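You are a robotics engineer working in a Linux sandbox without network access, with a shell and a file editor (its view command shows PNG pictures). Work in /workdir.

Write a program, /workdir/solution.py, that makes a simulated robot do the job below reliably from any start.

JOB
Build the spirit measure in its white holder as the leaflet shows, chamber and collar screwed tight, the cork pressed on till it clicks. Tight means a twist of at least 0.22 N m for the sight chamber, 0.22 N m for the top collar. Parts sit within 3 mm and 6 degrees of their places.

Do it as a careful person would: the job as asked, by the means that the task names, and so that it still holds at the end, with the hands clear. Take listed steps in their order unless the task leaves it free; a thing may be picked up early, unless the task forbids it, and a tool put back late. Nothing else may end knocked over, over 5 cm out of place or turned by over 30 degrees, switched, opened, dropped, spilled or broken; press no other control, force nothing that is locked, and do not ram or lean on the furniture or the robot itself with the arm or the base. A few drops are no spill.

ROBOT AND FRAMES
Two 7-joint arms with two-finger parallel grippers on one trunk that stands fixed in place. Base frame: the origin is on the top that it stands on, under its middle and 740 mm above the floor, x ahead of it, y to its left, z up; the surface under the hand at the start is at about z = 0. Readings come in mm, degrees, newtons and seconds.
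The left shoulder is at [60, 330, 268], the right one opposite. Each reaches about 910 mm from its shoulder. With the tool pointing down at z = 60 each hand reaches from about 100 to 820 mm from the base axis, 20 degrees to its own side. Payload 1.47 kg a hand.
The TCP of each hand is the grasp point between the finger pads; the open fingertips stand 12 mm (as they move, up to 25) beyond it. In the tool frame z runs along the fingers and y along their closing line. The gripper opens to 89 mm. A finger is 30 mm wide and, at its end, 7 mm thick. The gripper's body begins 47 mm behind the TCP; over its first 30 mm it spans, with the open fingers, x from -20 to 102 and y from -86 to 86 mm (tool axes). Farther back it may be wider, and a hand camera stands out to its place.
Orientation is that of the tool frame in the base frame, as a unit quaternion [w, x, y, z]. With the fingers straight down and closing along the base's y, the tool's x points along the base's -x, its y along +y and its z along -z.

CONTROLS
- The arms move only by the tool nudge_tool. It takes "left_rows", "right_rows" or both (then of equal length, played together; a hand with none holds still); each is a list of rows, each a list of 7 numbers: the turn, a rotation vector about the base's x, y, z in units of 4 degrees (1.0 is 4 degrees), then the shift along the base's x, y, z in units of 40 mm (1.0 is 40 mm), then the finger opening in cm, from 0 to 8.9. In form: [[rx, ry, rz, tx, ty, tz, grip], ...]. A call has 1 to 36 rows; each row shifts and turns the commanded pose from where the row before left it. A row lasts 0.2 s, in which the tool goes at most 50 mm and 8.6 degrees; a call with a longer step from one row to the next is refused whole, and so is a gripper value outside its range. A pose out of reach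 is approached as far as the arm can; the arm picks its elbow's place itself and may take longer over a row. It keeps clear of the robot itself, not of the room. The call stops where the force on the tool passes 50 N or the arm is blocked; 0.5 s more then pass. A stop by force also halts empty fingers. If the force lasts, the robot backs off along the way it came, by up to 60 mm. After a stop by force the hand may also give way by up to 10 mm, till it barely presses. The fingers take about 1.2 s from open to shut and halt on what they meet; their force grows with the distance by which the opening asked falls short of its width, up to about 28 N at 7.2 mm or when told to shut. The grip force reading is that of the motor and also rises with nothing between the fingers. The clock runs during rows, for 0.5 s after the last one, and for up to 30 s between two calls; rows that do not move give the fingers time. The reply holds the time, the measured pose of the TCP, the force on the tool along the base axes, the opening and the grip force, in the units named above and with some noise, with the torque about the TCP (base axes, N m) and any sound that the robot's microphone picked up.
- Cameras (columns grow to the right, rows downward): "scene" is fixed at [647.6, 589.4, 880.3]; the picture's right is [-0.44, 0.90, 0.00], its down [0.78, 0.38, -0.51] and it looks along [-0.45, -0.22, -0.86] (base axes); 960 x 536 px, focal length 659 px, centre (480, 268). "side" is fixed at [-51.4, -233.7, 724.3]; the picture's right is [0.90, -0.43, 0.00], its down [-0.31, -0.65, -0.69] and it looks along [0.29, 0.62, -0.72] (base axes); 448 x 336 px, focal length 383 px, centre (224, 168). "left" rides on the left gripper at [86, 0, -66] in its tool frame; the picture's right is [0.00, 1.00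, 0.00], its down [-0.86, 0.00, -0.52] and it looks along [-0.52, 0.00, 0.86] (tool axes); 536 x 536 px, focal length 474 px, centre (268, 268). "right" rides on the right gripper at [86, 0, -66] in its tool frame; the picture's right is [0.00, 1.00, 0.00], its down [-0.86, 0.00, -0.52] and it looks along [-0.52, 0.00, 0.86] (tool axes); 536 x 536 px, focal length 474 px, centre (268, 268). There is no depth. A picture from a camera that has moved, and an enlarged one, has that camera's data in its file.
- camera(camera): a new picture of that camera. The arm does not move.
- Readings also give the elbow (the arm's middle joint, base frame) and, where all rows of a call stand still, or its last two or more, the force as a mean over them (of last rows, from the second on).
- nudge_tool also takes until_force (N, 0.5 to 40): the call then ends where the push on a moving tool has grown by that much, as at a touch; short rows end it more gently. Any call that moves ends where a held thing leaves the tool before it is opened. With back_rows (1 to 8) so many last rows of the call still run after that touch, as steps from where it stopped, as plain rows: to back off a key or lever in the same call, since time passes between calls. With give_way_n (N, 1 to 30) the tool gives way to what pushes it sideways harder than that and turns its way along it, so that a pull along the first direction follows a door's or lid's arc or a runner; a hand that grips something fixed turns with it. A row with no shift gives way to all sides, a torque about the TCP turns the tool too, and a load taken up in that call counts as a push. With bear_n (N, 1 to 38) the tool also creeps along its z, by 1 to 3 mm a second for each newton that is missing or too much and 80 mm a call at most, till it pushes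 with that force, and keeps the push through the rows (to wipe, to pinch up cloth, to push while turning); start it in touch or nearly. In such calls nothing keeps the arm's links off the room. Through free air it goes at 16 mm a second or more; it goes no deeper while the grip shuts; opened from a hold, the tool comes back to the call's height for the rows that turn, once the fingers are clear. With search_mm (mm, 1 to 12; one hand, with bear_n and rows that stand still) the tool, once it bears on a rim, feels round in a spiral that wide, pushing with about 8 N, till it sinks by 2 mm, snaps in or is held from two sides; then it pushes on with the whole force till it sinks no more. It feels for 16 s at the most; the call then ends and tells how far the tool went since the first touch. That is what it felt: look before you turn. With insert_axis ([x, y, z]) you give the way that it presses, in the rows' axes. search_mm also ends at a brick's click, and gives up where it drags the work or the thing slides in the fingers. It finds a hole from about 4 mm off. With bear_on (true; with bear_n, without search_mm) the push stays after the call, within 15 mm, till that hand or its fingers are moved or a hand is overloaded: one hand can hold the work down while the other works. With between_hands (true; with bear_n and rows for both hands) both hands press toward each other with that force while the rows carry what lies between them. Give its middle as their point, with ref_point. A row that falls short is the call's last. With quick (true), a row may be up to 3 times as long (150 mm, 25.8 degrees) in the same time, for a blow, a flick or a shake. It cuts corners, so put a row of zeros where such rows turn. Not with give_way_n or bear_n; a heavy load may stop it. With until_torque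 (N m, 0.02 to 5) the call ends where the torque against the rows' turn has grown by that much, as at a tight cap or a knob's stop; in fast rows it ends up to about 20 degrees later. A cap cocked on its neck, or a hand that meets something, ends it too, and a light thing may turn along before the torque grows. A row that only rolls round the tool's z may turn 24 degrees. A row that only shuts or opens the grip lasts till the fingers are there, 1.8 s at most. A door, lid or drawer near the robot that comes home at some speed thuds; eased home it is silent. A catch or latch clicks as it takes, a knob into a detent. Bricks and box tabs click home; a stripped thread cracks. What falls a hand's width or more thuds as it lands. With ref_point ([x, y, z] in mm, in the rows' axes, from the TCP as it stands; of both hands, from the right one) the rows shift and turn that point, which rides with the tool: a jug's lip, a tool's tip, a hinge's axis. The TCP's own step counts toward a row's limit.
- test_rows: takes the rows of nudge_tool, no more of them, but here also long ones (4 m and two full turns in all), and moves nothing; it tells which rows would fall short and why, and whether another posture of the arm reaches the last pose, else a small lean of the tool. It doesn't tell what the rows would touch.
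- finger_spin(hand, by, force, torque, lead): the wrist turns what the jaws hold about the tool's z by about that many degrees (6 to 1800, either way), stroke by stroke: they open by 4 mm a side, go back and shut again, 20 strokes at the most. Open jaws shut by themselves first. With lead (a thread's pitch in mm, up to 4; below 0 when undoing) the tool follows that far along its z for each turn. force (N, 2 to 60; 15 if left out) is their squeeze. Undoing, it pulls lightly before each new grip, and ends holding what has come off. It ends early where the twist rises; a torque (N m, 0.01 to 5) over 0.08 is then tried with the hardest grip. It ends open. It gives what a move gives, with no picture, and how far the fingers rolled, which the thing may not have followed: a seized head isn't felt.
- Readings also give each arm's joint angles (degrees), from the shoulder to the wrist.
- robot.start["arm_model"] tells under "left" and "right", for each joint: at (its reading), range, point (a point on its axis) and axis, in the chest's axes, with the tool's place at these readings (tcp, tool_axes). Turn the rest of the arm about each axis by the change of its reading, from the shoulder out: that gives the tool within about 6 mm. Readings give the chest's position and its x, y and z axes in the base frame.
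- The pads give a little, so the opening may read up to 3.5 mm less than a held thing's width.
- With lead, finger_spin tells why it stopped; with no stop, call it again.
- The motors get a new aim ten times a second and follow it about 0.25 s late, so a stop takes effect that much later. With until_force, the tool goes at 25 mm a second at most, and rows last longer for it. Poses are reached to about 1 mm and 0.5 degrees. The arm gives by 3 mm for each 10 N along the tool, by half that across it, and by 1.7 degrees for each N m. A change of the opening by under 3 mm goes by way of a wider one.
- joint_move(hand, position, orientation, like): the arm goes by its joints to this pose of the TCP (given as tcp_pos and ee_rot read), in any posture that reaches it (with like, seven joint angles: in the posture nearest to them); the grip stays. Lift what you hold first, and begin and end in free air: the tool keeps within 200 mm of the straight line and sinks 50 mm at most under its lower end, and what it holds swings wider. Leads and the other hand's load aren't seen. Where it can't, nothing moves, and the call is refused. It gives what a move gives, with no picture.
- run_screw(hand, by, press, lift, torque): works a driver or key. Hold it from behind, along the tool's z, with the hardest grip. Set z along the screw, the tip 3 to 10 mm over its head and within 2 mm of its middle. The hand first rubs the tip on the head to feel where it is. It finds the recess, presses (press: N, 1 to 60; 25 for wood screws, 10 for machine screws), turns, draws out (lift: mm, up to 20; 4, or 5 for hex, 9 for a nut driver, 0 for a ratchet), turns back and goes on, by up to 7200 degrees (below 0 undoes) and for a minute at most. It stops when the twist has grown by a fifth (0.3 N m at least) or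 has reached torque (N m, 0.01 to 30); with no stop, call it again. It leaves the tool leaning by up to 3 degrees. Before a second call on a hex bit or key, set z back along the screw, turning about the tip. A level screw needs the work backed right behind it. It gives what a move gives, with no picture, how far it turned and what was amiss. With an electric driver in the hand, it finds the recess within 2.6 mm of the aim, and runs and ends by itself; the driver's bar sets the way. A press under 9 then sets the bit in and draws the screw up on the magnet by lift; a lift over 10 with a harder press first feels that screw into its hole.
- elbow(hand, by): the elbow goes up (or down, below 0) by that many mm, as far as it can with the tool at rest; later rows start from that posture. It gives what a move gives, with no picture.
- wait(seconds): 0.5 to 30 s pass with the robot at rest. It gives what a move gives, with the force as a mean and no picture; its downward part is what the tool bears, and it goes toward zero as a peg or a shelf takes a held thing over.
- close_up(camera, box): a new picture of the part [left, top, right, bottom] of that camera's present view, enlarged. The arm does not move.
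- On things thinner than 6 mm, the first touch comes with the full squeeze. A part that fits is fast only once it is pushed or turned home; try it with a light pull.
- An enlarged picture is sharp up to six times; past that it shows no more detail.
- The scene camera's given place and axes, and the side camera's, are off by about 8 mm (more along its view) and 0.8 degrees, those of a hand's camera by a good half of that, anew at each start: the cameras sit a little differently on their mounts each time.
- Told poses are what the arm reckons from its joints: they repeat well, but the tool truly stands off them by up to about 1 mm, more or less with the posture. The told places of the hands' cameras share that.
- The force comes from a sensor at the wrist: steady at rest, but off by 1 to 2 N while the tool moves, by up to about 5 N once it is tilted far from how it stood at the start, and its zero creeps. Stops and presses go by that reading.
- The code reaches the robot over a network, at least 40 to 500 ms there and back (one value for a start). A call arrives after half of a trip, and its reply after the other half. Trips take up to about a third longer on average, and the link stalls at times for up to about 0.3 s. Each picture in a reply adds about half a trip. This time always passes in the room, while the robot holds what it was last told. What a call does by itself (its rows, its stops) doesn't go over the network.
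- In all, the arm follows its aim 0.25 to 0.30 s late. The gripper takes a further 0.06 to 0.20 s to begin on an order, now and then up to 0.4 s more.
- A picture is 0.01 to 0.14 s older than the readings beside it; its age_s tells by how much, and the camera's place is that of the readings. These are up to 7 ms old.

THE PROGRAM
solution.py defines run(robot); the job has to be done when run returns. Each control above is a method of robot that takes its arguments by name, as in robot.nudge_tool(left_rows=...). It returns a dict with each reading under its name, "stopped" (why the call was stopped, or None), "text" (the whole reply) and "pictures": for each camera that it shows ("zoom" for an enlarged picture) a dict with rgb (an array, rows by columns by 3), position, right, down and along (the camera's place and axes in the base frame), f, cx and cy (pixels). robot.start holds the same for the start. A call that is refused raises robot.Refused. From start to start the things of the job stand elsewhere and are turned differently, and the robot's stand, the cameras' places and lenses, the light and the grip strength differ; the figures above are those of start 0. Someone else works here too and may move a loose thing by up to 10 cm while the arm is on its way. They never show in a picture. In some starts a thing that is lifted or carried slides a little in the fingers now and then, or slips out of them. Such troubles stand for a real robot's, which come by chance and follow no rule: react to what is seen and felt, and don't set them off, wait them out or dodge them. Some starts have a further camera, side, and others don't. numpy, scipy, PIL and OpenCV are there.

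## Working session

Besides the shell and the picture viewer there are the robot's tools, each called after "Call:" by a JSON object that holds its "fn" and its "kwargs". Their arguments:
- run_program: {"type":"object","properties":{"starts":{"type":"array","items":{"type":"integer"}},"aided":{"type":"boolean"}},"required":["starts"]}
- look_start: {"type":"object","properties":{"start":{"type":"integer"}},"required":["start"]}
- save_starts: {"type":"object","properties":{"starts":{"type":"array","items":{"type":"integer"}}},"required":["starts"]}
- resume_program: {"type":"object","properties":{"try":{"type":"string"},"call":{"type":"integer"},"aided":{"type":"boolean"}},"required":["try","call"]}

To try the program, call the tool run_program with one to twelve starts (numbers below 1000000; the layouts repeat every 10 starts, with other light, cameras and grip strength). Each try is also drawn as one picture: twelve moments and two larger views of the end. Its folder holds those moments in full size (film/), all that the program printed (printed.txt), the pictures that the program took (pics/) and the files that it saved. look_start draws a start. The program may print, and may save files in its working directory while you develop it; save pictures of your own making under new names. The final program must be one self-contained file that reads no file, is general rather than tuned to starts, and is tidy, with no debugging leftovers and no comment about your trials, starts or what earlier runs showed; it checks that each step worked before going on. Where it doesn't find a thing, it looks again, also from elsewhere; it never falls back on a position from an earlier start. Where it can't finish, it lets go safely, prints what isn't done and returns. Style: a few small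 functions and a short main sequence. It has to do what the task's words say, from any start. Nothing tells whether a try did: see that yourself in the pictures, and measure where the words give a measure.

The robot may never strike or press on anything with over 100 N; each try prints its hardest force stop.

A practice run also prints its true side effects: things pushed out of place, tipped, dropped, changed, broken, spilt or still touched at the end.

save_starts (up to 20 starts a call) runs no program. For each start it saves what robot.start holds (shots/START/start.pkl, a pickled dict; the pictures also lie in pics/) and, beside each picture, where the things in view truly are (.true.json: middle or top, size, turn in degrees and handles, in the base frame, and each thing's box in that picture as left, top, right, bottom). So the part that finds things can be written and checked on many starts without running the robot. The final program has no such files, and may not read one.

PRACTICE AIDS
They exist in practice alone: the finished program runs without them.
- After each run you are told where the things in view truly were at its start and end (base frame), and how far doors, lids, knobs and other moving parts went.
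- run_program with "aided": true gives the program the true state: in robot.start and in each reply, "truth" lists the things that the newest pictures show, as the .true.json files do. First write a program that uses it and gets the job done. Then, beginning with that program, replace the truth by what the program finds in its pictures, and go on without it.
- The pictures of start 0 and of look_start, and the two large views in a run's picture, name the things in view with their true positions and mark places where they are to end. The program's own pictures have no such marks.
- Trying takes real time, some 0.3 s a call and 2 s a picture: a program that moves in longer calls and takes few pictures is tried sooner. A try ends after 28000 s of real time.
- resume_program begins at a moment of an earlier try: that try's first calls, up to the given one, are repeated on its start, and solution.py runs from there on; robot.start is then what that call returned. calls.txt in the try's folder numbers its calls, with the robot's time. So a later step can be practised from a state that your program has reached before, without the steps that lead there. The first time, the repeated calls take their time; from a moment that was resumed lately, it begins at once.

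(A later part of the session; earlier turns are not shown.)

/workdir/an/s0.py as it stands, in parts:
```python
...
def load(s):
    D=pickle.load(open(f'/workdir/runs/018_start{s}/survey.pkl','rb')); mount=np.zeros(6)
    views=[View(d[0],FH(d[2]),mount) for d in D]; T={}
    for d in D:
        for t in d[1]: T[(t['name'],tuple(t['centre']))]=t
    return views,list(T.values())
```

View /tmp/fs.png

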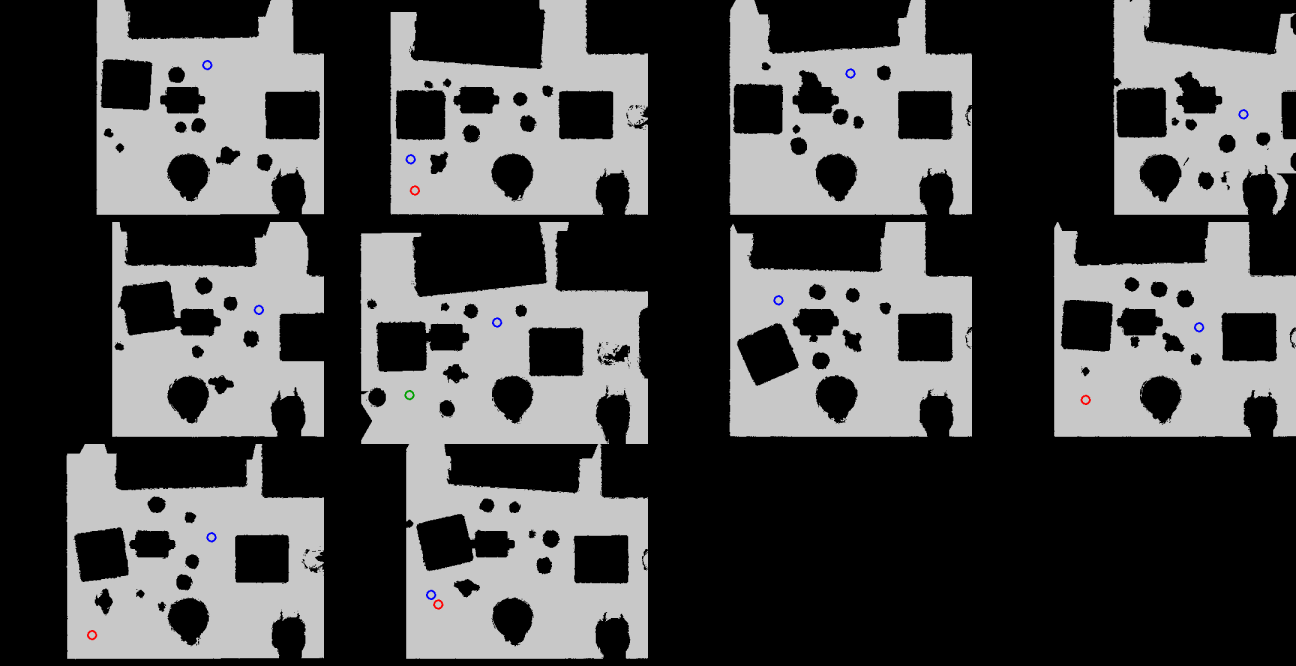

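```bash
cd /workdir && cat src/g_find.py && head -8 src/h_look.py && awk 'length>125{print FILENAME": "FNR": "length}' src/[a-j]_*.py
```

```text
# ---------------------------------------------------------------- finding things on the table

STATIONS = (220, 125), (250, 78), (440, 52), (250, 26), (440, 17), (440, -18), (250, -26), (440, -53), (330, -72), (200, -105)


class Overview:
    """A wide view from above, sorted into bare table, colours against the table's, edges by direction, and changes."""

    def __init__(self, view, earlier, table):
        self.view, self.tint = view, view.shades @ TINTS - table
        shades, near = view.shades - np.median(view.shades - earlier, (0, 1)), np.ones((5, 5))
        self.changed = np.maximum(shades - cv2.dilate(earlier, near), cv2.erode(earlier, near) - shades).max(2) > .06
        smooth, (gx, gy) = cv2.GaussianBlur(self.tint, (0, 0), 1.2), view.slopes
        alike = (norm(smooth[..., 1:], axis=2) < .04) & ((gx ** 2 + gy ** 2).mean(2) < .016 ** 2)
        self.tint[..., 0] -= np.median(smooth[alike, 0]) if alike.sum() > 20000 else 0
        patches = ndimage.label(alike & (np.abs(self.tint[..., 0] + .12) < .48))[0]
        self.bare = (np.bincount(patches.ravel()) > 6000)[patches] & (patches > 0)
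        self.open = np.ones(alike.shape, np.uint8)
        for finger in view.fingers:
            cv2.fillConvexPoly(self.open, cv2.convexHull(view.project(finger.world(finger.shape.rims)).astype(np.int32)), 0)
        self.open = cv2.erode(self.open, np.ones((15, 15)), borderValue=0) > 0
        ridges = []
        for nx, ny, _ in turn(2, np.arange(0, 180, 15))[..., 1].astype(np.float32):
            e = np.maximum(((gx * nx + gy * ny) ** 2 - 2 * (gy * nx - gx * ny) ** 2).sum(2), 0) + 1e-9
            ridges.append(cv2.GaussianBlur(e / (e + .03 ** 2) * np.sqrt(e / cv2.dilate(e, np.ones((5, 5)))), (0, 0), 1))
        self.ridges = np.int8((ridges - cv2.GaussianBlur(np.mean(ridges, 0), (0, 0), 4)) * self.open * 100)

    def erase(self, thing):
        """Takes a known thing's edges, and all of it that stands above a plate's height, out of the search."""
        solid, shown = thing.world(thing.shape.cloud), np.zeros(self.open.shape, np.uint8)
        shown.flat[self.pixels(np.vstack([self.view.outline([thing], (), 1)[0], solid[solid[:, 2] > PLATE + 1]]))] = 1
        shown = cv2.dilate(shown, np.ones((5, 5))) > 0
        self.ridges[:, shown], self.changed[shown] = 0, False

    def pixels(self, spots, P=np.zeros((1, 3))):
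        """Flat indices of the pixels that show the points P about each of the spots."""
        view, side = self.view, len(self.open)
        axes = view.axes @ spin(view.mount[3:])
        x, y, z = np.float32((spots - view.eye) @ axes).T[..., None] + np.float32(P @ axes).T[:, None]
        column, row = (np.clip(k * (view.f / z) + side / 2, 0, side - 1).astype(np.int32) for k in (x, y))
        return row * side + column


class Survey:
    """Charts of the table made from several overviews, and a search for things in them."""

    def __init__(self, pairs, base):
        near = CELLS[np.abs(norm(CELLS - base * [1, 1, 0] - [20, 0, 0], axis=2) - 110) < 20]
        shades = [sample(view.shades, view.project(near)[None])[0, view.shows(view.project(near))] for view, _ in pairs]
        self.views, self.known = [Overview(*pair, np.median(np.vstack(shades) @ TINTS, 0)) for pair in pairs], []
        self.chart()

    def learn(self, *things):
        self.known += things
        for view, thing in product(self.views, things):
            view.erase(thing)

    def chart(self):
        self.bare, mat, wood = np.zeros((3, *CELLS.shape[:2]), bool)
        for view in self.views:
            at = view.pixels(CELLS.reshape(-1, 3)).reshape(mat.shape)
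            seen, (light, red, green) = view.open.take(at), view.tint.reshape(-1, 3).T.take(at, 1)
            self.bare |= seen & view.bare.take(at)
            mat |= seen & (green > .25) & (red < .2)
            wood |= seen & (red > .4) & (light > -.35)
        self.mat, self.wood = (ndimage.binary_opening(ndimage.binary_closing(k, iterations=5), iterations=14) for k in (mat, wood))

    def showing(self, spots, P):
        """Each view, the spots that it shows, and its pixels of the points P about them."""
        for view in self.views:
            seen = view.open.take(view.pixels(spots, P.mean(0)[None]))[:, 0]
            yield view, seen, view.pixels(spots[seen], P)

    def colours(self, spots, P):
        """Mean lightness, redness and greenness at the points P about each spot, and the spread of the lightness."""
        total, count = np.zeros((len(spots), 4)), np.full((len(spots), 1), .001)
        for view, seen, at in self.showing(spots, P):
            tint = view.tint.reshape(-1, 3).take(at, 0)
            total[seen] += np.c_[tint.mean(1), tint[..., 0].std(1)]
            count[seen] += 1
        return total / count

    def off_colour(self, thing, spots, P):
        allowed = [.16, .04, .02, .06] + np.array([0, .15, .08, 0]) * abs(thing.tint[1]) + np.array([0, 0, 0, .2]) * thing.tint[3]
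        return norm((self.colours(spots, P) - thing.tint) / allowed, axis=1)

    def edginess(self, spots, P, T):
        total, count = np.zeros(len(spots)), np.full(len(spots), .4)
        for view, seen, at in self.showing(spots, P):
            way = np.round(heading((T @ view.view.axes).T) / 15).astype(np.int32) % 12
            total[seen] += view.ridges.take(at + way * view.open.size).mean(1) / 100
            count[seen] += 1
        return total / count

    def change(self, spots, P):
        """The share of the points P about each spot that look otherwise than in an earlier survey."""
        total, count = np.zeros(len(spots)), np.full(len(spots), .001)
        for view, seen, at in self.showing(spots, P):
            total[seen] += view.changed.take(at).mean(1)
            count[seen] += 1
        return total / count

    def search(self, thing):
        """The places where a thing seems to be, best first, each with its likeliest poses there."""
        shape, level, raised, found = thing.shape, self.bare | self.mat | self.wood, self.mat, []
        spots = ~self.bare & (norm(CELLS, axis=2) > MAST)
        for other in self.known:
            level |= footprint(other, 6)
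            if other.base:
                spots &= ~footprint(other, 4)
            else:
                raised = raised | footprint(other, 2)
        spots = (CELLS + PLATE * raised[..., None] * UP)[spots & (distance_to(level) < shape.size / 2)]
        around = level[cell(spots[:, None] + (shape.size / 2 + 8) * turn(2, np.arange(0, 360, 15))[..., 0])].mean(1)
        _, _, P, T, bulk, _ = next(attitudes(thing))
        around += 1.5 * self.change(spots, bulk)
        rough = self.edginess(spots, P, T) + .2 * around - .01 * self.off_colour(thing, spots, bulk) ** 2
        rough -= self.bare[cell(spots[:, None] + bulk / 2)].mean(1)
        keep = np.argsort(-rough)[:2000]
        spots, around = spots[keep], around[keep]
        for tilt, R, P, T, bulk, foot in attitudes(thing):
            score = self.edginess(spots, P, T) + .2 * around - .3 * self.bare[cell(spots[:, None] + bulk)].mean(1)
            score -= .01 * self.off_colour(thing, spots, bulk) ** 2 + .03 * (tilt > 0)
            for _ in range(4):
                spot = spots[score.argmax()]
                found.append((score.max(), spot, spot + foot, R))
                score[norm(spots - spot, axis=1) < 20] = -9
        return gather(found)


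def attitudes(thing):
    """For each way that a thing can rest: its edges, their directions, its bulk and its foot, about the spot under its middle."""
    shape, round_ = thing.shape, not len(thing.shape.boxes)
    for tilt, roll in [(0, 0), *thing.rests]:
        for height in (STUB, 0) if thing.fixing == 'rubber' and not tilt else (0,):
            model = Thing('', shape, R=turn(1, tilt) @ turn(2, roll), p=np.zeros(3))
            model.p = UP * (height - model.floor) - model.middle * [1, 1, 0]
            eye = np.array([1., 0, 480])
            P, T = Shape.edges(shape, model.local(eye), 1)
            P, T = model.world(P), T @ model.R.T
            keep = np.random.default_rng(0).permutation(np.flatnonzero(np.abs(T[:, 2]) < .7))[:600]
            keep = keep[unhidden(P[keep], eye, [model])][:int(shape.size / 2) + 45]
            ways = 1 if round_ and tilt % 180 == 0 else max(24, int(shape.size / 2))
            for Q in turn(2, np.linspace(0, 360, ways, endpoint=False)):
                yield tilt, Q @ model.R, P[keep] @ Q.T, T[keep] @ Q.T, model.world(shape.cloud[:40]) @ Q.T, Q @ model.p


def gather(found):
    """Groups scored poses by place, and keeps at each place a few whose axes point different ways."""
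    places = []
    for score, spot, p, R in sorted(found, key=lambda entry: -entry[0]):
        poses = next((poses for at, _, poses in places if norm(at - spot) < 20), None)
        if poses is None:
            places.append((spot, score, [(p, R)]))
        elif len(poses) < 4 and all(R[:, 2] @ other[:, 2] < .95 for _, other in poses):
            poses.append((p, R))
    return places


def overviews(eye, offset):
    """Wide views from stations on two arcs about the arm's base, each with what was last seen from there."""
    pairs = []
    for radius, bearing in STATIONS:
        spot = eye.hand.arm.shoulder * [1, 1, 0] + turn(2, bearing + offset)[:, 0] * (radius + 3 * offset)
        poses, earlier = eye.seen.get((bearing, offset)) or ([eye.facing(spot, tool(yaw, -28), 480) for yaw in range(0, 360, 30)], None)
        with suppress(NoWay):
            pose, view = poses[eye.hand.go(poses)], eye.wide()
src/b_shapes.py: 40: 128
src/b_shapes.py: 56: 141
src/b_shapes.py: 141: 132
src/b_shapes.py: 149: 129
src/b_shapes.py: 153: 127
src/b_shapes.py: 155: 129
src/b_shapes.py: 160: 127
src/c_arm.py: 23: 129
src/c_arm.py: 54: 127
src/c_arm.py: 76: 132
src/e_hand.py: 98: 126
src/f_eye.py: 105: 135
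src/f_eye.py: 146: 145
src/g_find.py: 3: 126
src/g_find.py: 66: 131
src/g_find.py: 84: 130
src/g_find.py: 132: 130
src/h_look.py: 6: 136
src/i_grip.py: 143: 130
src/j_build.py: 42: 129
src/j_build.py: 99: 138
src/j_build.py: 163: 126
```

```bash
cd /workdir && python3 - <<'E'
import json,glob
for f in glob.glob('shots/0/pics/*scene*.true.json'):
    for t in json.load(open(f)):
        if 'board' in str(t) or 'mat' in str(t) or 'leaflet' in str(t): print(t)
E
ls ex/; grep -n "wood" src/*.py | cut -c1-150; ls runs/044_start126/state_* ; grep -E "^ADD" runs/044_start126/log.txt; ls runs/044_start126/pics | head -30
```

```text
e1.py
e2.py
e20.py
e3.py
e4.py
e5.py
e6.py
e7.py
ends.py
res.py
src/g_find.py:59:        self.bare, mat, wood = np.zeros((3, *CELLS.shape[:2]), bool)
src/g_find.py:65:            wood |= seen & (red > .4) & (light > -.35)
src/g_find.py:66:        self.mat, self.wood = (ndimage.binary_opening(ndimage.binary_closing(k, iterations=5), iterations=14) for k in (mat, wood))
src/g_find.py:105:        shape, level, raised, found = thing.shape, self.bare | self.mat | self.wood, self.mat, []
runs/044_start126/state_103.pkl
runs/044_start126/state_125.pkl
runs/044_start126/state_147.pkl
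runs/044_start126/state_173.pkl
runs/044_start126/state_201.pkl
runs/044_start126/state_229.pkl
runs/044_start126/state_259.pkl
runs/044_start126/state_282.pkl
runs/044_start126/state_3.pkl
runs/044_start126/state_80.pkl
ADD valve body call 80 t=193 real=340
ADD spring call 103 t=243 real=386
ADD plunger call 125 t=280 real=422
ADD lower seal call 147 t=317 real=455
ADD sight chamber call 173 t=358 real=502
ADD upper seal call 201 t=480 real=621
ADD top collar call 229 t=522 real=666
ADD size ring call 259 t=657 real=840
ADD cork call 282 t=693 real=880
000_left.json
000_left.png
000_right.json
000_right.png
000_scene.json
000_scene.png
000_side.json
000_side.png
006_left.json
006_left.png
008_left.json
008_left.png
011_left.json
011_left.png
014_left.json
014_left.png
018_left.json
018_left.png
020_left.json
020_left.png
024_left.json
024_left.png
028_left.json
028_left.png
033_left.json
033_left.png
037_left.json
037_left.png
041_zoom.json
041_zoom.png
```

```bash
cd /workdir && ls shots/0 shots/0/pics; python3 - <<'E'
import json,glob
for f in glob.glob('shots/0/**/*scene*true.json',recursive=True):
    d=json.load(open(f)); d=d if isinstance(d,list) else d.get('things',d)
    for t in d:
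        if any(k in str(t) for k in ('board','mat','leaflet')): print(t)
E
python3 - <<'E'
import cv2,numpy as np
ims=[cv2.imread(f'/workdir/runs/044_start126/pics/{n:03d}_left.png') for n in (6,8,11)]
cv2.imwrite('/tmp/a.png',np.hstack(ims))
E
```

```text
shots/0:
pics
start.pkl

shots/0/pics:
000_left.json
000_left.png
000_left.true.json
000_right.json
000_right.png
000_right.true.json
000_scene.json
000_scene.png
000_scene.true.json
000_side.json
000_side.png
000_side.true.json
{'name': 'shaker mat', 'centre': [255.0, -15.0, 3.0], 'size': [170.0, 150.0, 6.0], 'yaw': -90.0, 'tilt': 0, 'foot_top_z': [0.0, 6.0], 'box': [176, 165, 317, 271]}
{'name': 'shaker leaflet', 'centre': [559.0, -230.0, 133.0], 'size': [420.0, 193.0, 265.0], 'yaw': -90.0, 'tilt': 0, 'foot_top_z': [0.0, 265.0], 'box': [0, 243, 162, 421]}
{'name': 'measure leaflet', 'centre': [611.0, 313.0, 133.0], 'size': [420.0, 193.0, 265.0], 'yaw': -89.0, 'tilt': 0, 'foot_top_z': [0.0, 265.0], 'box': [9, 386, 483, 536]}
```

View /tmp/a.png

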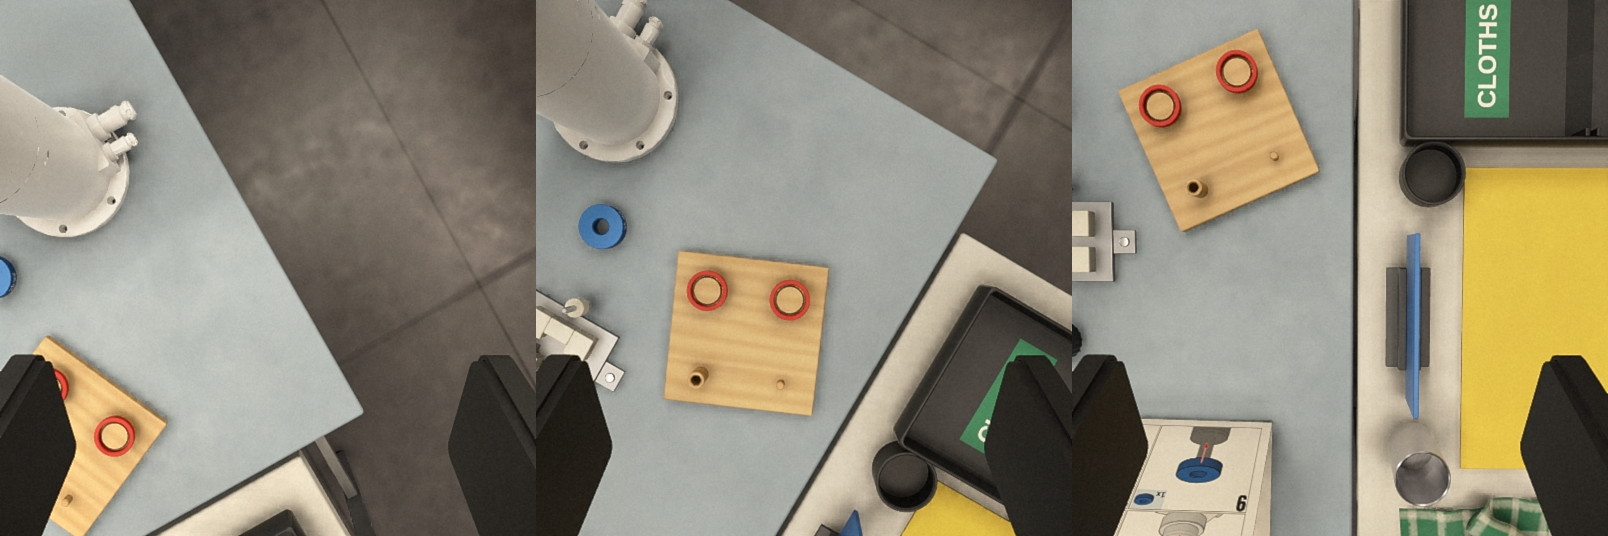

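```bash
cd /workdir && awk 'length>120{print FILENAME":"FNR": "$0}' src/[a-j]_*.py
```

```text
src/b_shapes.py:40:                 lines += [(r * u + z * UP, r2 * u + z2 * UP) for u in turn(2, heading(eye) + aside * np.array([1, -1]))[..., 0]]
src/b_shapes.py:56:         super().__init__([(radius - wire, 0), (radius + wire, 0), (radius + wire, height), (radius - wire, height)], rolls=range(0, 360, 60))
src/b_shapes.py:141:     return Thing('holder', Shape(boxes=np.vstack([whole, half, np.multiply(half, [1, -1, 1])]), rolls=(0, 180)), (.15, .13, 0, .15))
src/b_shapes.py:146:     shape = Shape([(0, 0), (11, 0), (12, 1), (12, 14), (10.8, 14), (10.8, 27), (19, 30), (19, 40), (14.4, 40), (14.4, 58.4),
src/b_shapes.py:149:     body = Thing('valve body', shape, (-.2, .09, -.02, .28), [(76, 180), (103, 40), (103, -40)], [Hold(28.8, 40, 60)], 6, holder)
src/b_shapes.py:153:     shape = Shape([(15.1, 0), (19.1, 0), (19.1, 50), (14.4, 50), (14.4, 66.4), (12.8, 68), (10.5, 68), (10.5, 46), (15.1, 46)],
src/b_shapes.py:155:     chamber = Thing('sight chamber', shape, (-.19, .07, .01, .15), [(90, 0), (180, 0)], [Hold(38.2, 28, 50)], 52, body, 'thread')
src/b_shapes.py:160:     collar = Thing('top collar', shape, (-.82, .1, -.01, .2), [(90, 0), (112, 0)], [Hold(40, 1.5, 19)], 108, chamber, 'thread')
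src/b_shapes.py:161:     ring = Thing('size ring', washer(22, 7.6, 11, 1), (-.28, -.6, .03, .18), [(20, 0)], [Hold(44, 0, 11, 6)], 128, collar)
src/b_shapes.py:163:     cork = Thing('cork', shape, (-.47, .44, .02, .31), [(95, 0), (180, 0)], [Hold(25.3, 1.5, 26)], 139.4, collar, 'click')
src/c_arm.py:23:     half += [(0, y + 6, z - 15, 7.5), (0, y + 6, z - 28, 7.5), (0, y + 11, z - 46, 13), (0, 42 + .39 * gap, -46 - .25 * gap, 13),
src/c_arm.py:54:         """Joint angles that give this tool pose with the elbow up and the wrist unflipped, for each step of the last joint."""
src/c_arm.py:76:             return q[np.all((q > self.range[:, 0]) & (q < self.range[:, 1]), 1) & np.all(np.abs(q[:, [1, 2, 4]]) < [72, 60, 85], 1)]
src/c_arm.py:81:         spots = np.array([[0, 0, 0], [0, 55, -60], [0, -55, -60], [86, 0, -66], [0, 0, -110], [0, 0, -170], [0, 0, -247]])
src/e_hand.py:58:             S = np.vstack([S, np.pad((self.held.world(rims[::len(rims) // 60 + 1]) - self.p) @ self.R, ((0, 0), (0, 1)))])
src/e_hand.py:98:         """Sorts tool poses, to be entered from rise mm away, by cost, room and ease; gives (index, posture to enter from)."""
src/f_eye.py:32:         self.fingers = [Thing('finger', Shape(boxes=np.multiply(finger, [1, k, 1])), R=hand.R, p=hand.p) for k in (1, -1)]
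src/f_eye.py:70:         peaks = (e == ndimage.maximum_filter1d(e, 5)) * e / (e + .012 ** 2) * np.sqrt(e / ndimage.maximum_filter1d(e, 17))
src/f_eye.py:105:                 J = np.c_[np.transpose([np.sum((view.project(moved(P, x), x[6:]) - U) * N, 1) * 100 for x in np.eye(12) / 100]), drift]
src/f_eye.py:126:         """Takes in a picture, and the tool's pose from its place: that is off the TCP by constants in base and tool axes."""
src/f_eye.py:127:         R = Rot.from_matrix(np.transpose([picture['right'], picture['down'], picture['along']]) @ CAMERA_AXES.T).as_matrix()
src/f_eye.py:141:         reply = self.hand.robot.close_up(camera=self.hand.side, box=np.r_[middle - half, middle + half].astype(int).tolist())
src/f_eye.py:146:         lines = thing.middle + np.linspace(.25, 1, 16)[:, None, None] * np.reshape([p + R @ CAMERA_AT - thing.middle for p, R in poses], (-1, 3))
src/g_find.py:3: STATIONS = (220, 125), (250, 78), (440, 52), (250, 26), (440, 17), (440, -18), (250, -26), (440, -53), (330, -72), (200, -105)
src/g_find.py:20:             cv2.fillConvexPoly(self.open, cv2.convexHull(view.project(finger.world(finger.shape.rims)).astype(np.int32)), 0)
src/g_find.py:66:         self.mat, self.wood = (ndimage.binary_opening(ndimage.binary_closing(k, iterations=5), iterations=14) for k in (mat, wood))
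src/g_find.py:84:         allowed = [.16, .04, .02, .06] + np.array([0, .15, .08, 0]) * abs(thing.tint[1]) + np.array([0, 0, 0, .2]) * thing.tint[3]
src/g_find.py:132:     """For each way that a thing can rest: its edges, their directions, its bulk and its foot, about the spot under its middle."""
src/h_look.py:6:         poses, earlier = eye.seen.get((bearing, offset)) or ([eye.facing(spot, tool(yaw, -28), 480) for yaw in range(0, 360, 30)], None)
src/h_look.py:80:     """Finds a part where it last was or where the survey suggests, unless it is trusted and the survey shows it unmoved."""
src/h_look.py:83:         if trusted and any(norm(p - part.p) < 4 and R[:, 2] @ part.R[:, 2] > .9 for poses in places[:2] for p, R in poses):
src/i_grip.py:101:     """Takes a part up or, if it is hemmed in, its nearest loose neighbour; tells whether it is held fit for building in."""
src/i_grip.py:143:     ease = np.minimum(distance_to(taken), 80) - np.maximum(0, np.abs(reach - 310) - 60) - np.maximum(0, 220 - norm(CELLS, axis=2))
src/j_build.py:42:     if best_fit(part, [pose], [view], eye.hand.room.known(part), freedom(part, .8, 1.5, 2)) < SURE or not sits(part, 2.5, 11, 2):
src/j_build.py:99:     hand.go([onto(hand, np.r_[part.base.p[:2], top + 8], yaw) for yaw in yaws], np.where(room > 0, 8 * short(room, 14), np.inf), 22, part)
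src/j_build.py:163:     """After a setback: sees whether the part has got onto the measure, and whether the loose parts on top are still there."""
src/j_build.py:169:         covered = any(other.base is thing or other.fixing == 'thread' and other.seat >= thing.seat - 6 for other in built)
src/j_build.py:185:     for part in sorted(set(parts) - set(built), key=lambda part: (-abs(part.tint[1]) - part.shape.size / 1000, part.seat)):
```

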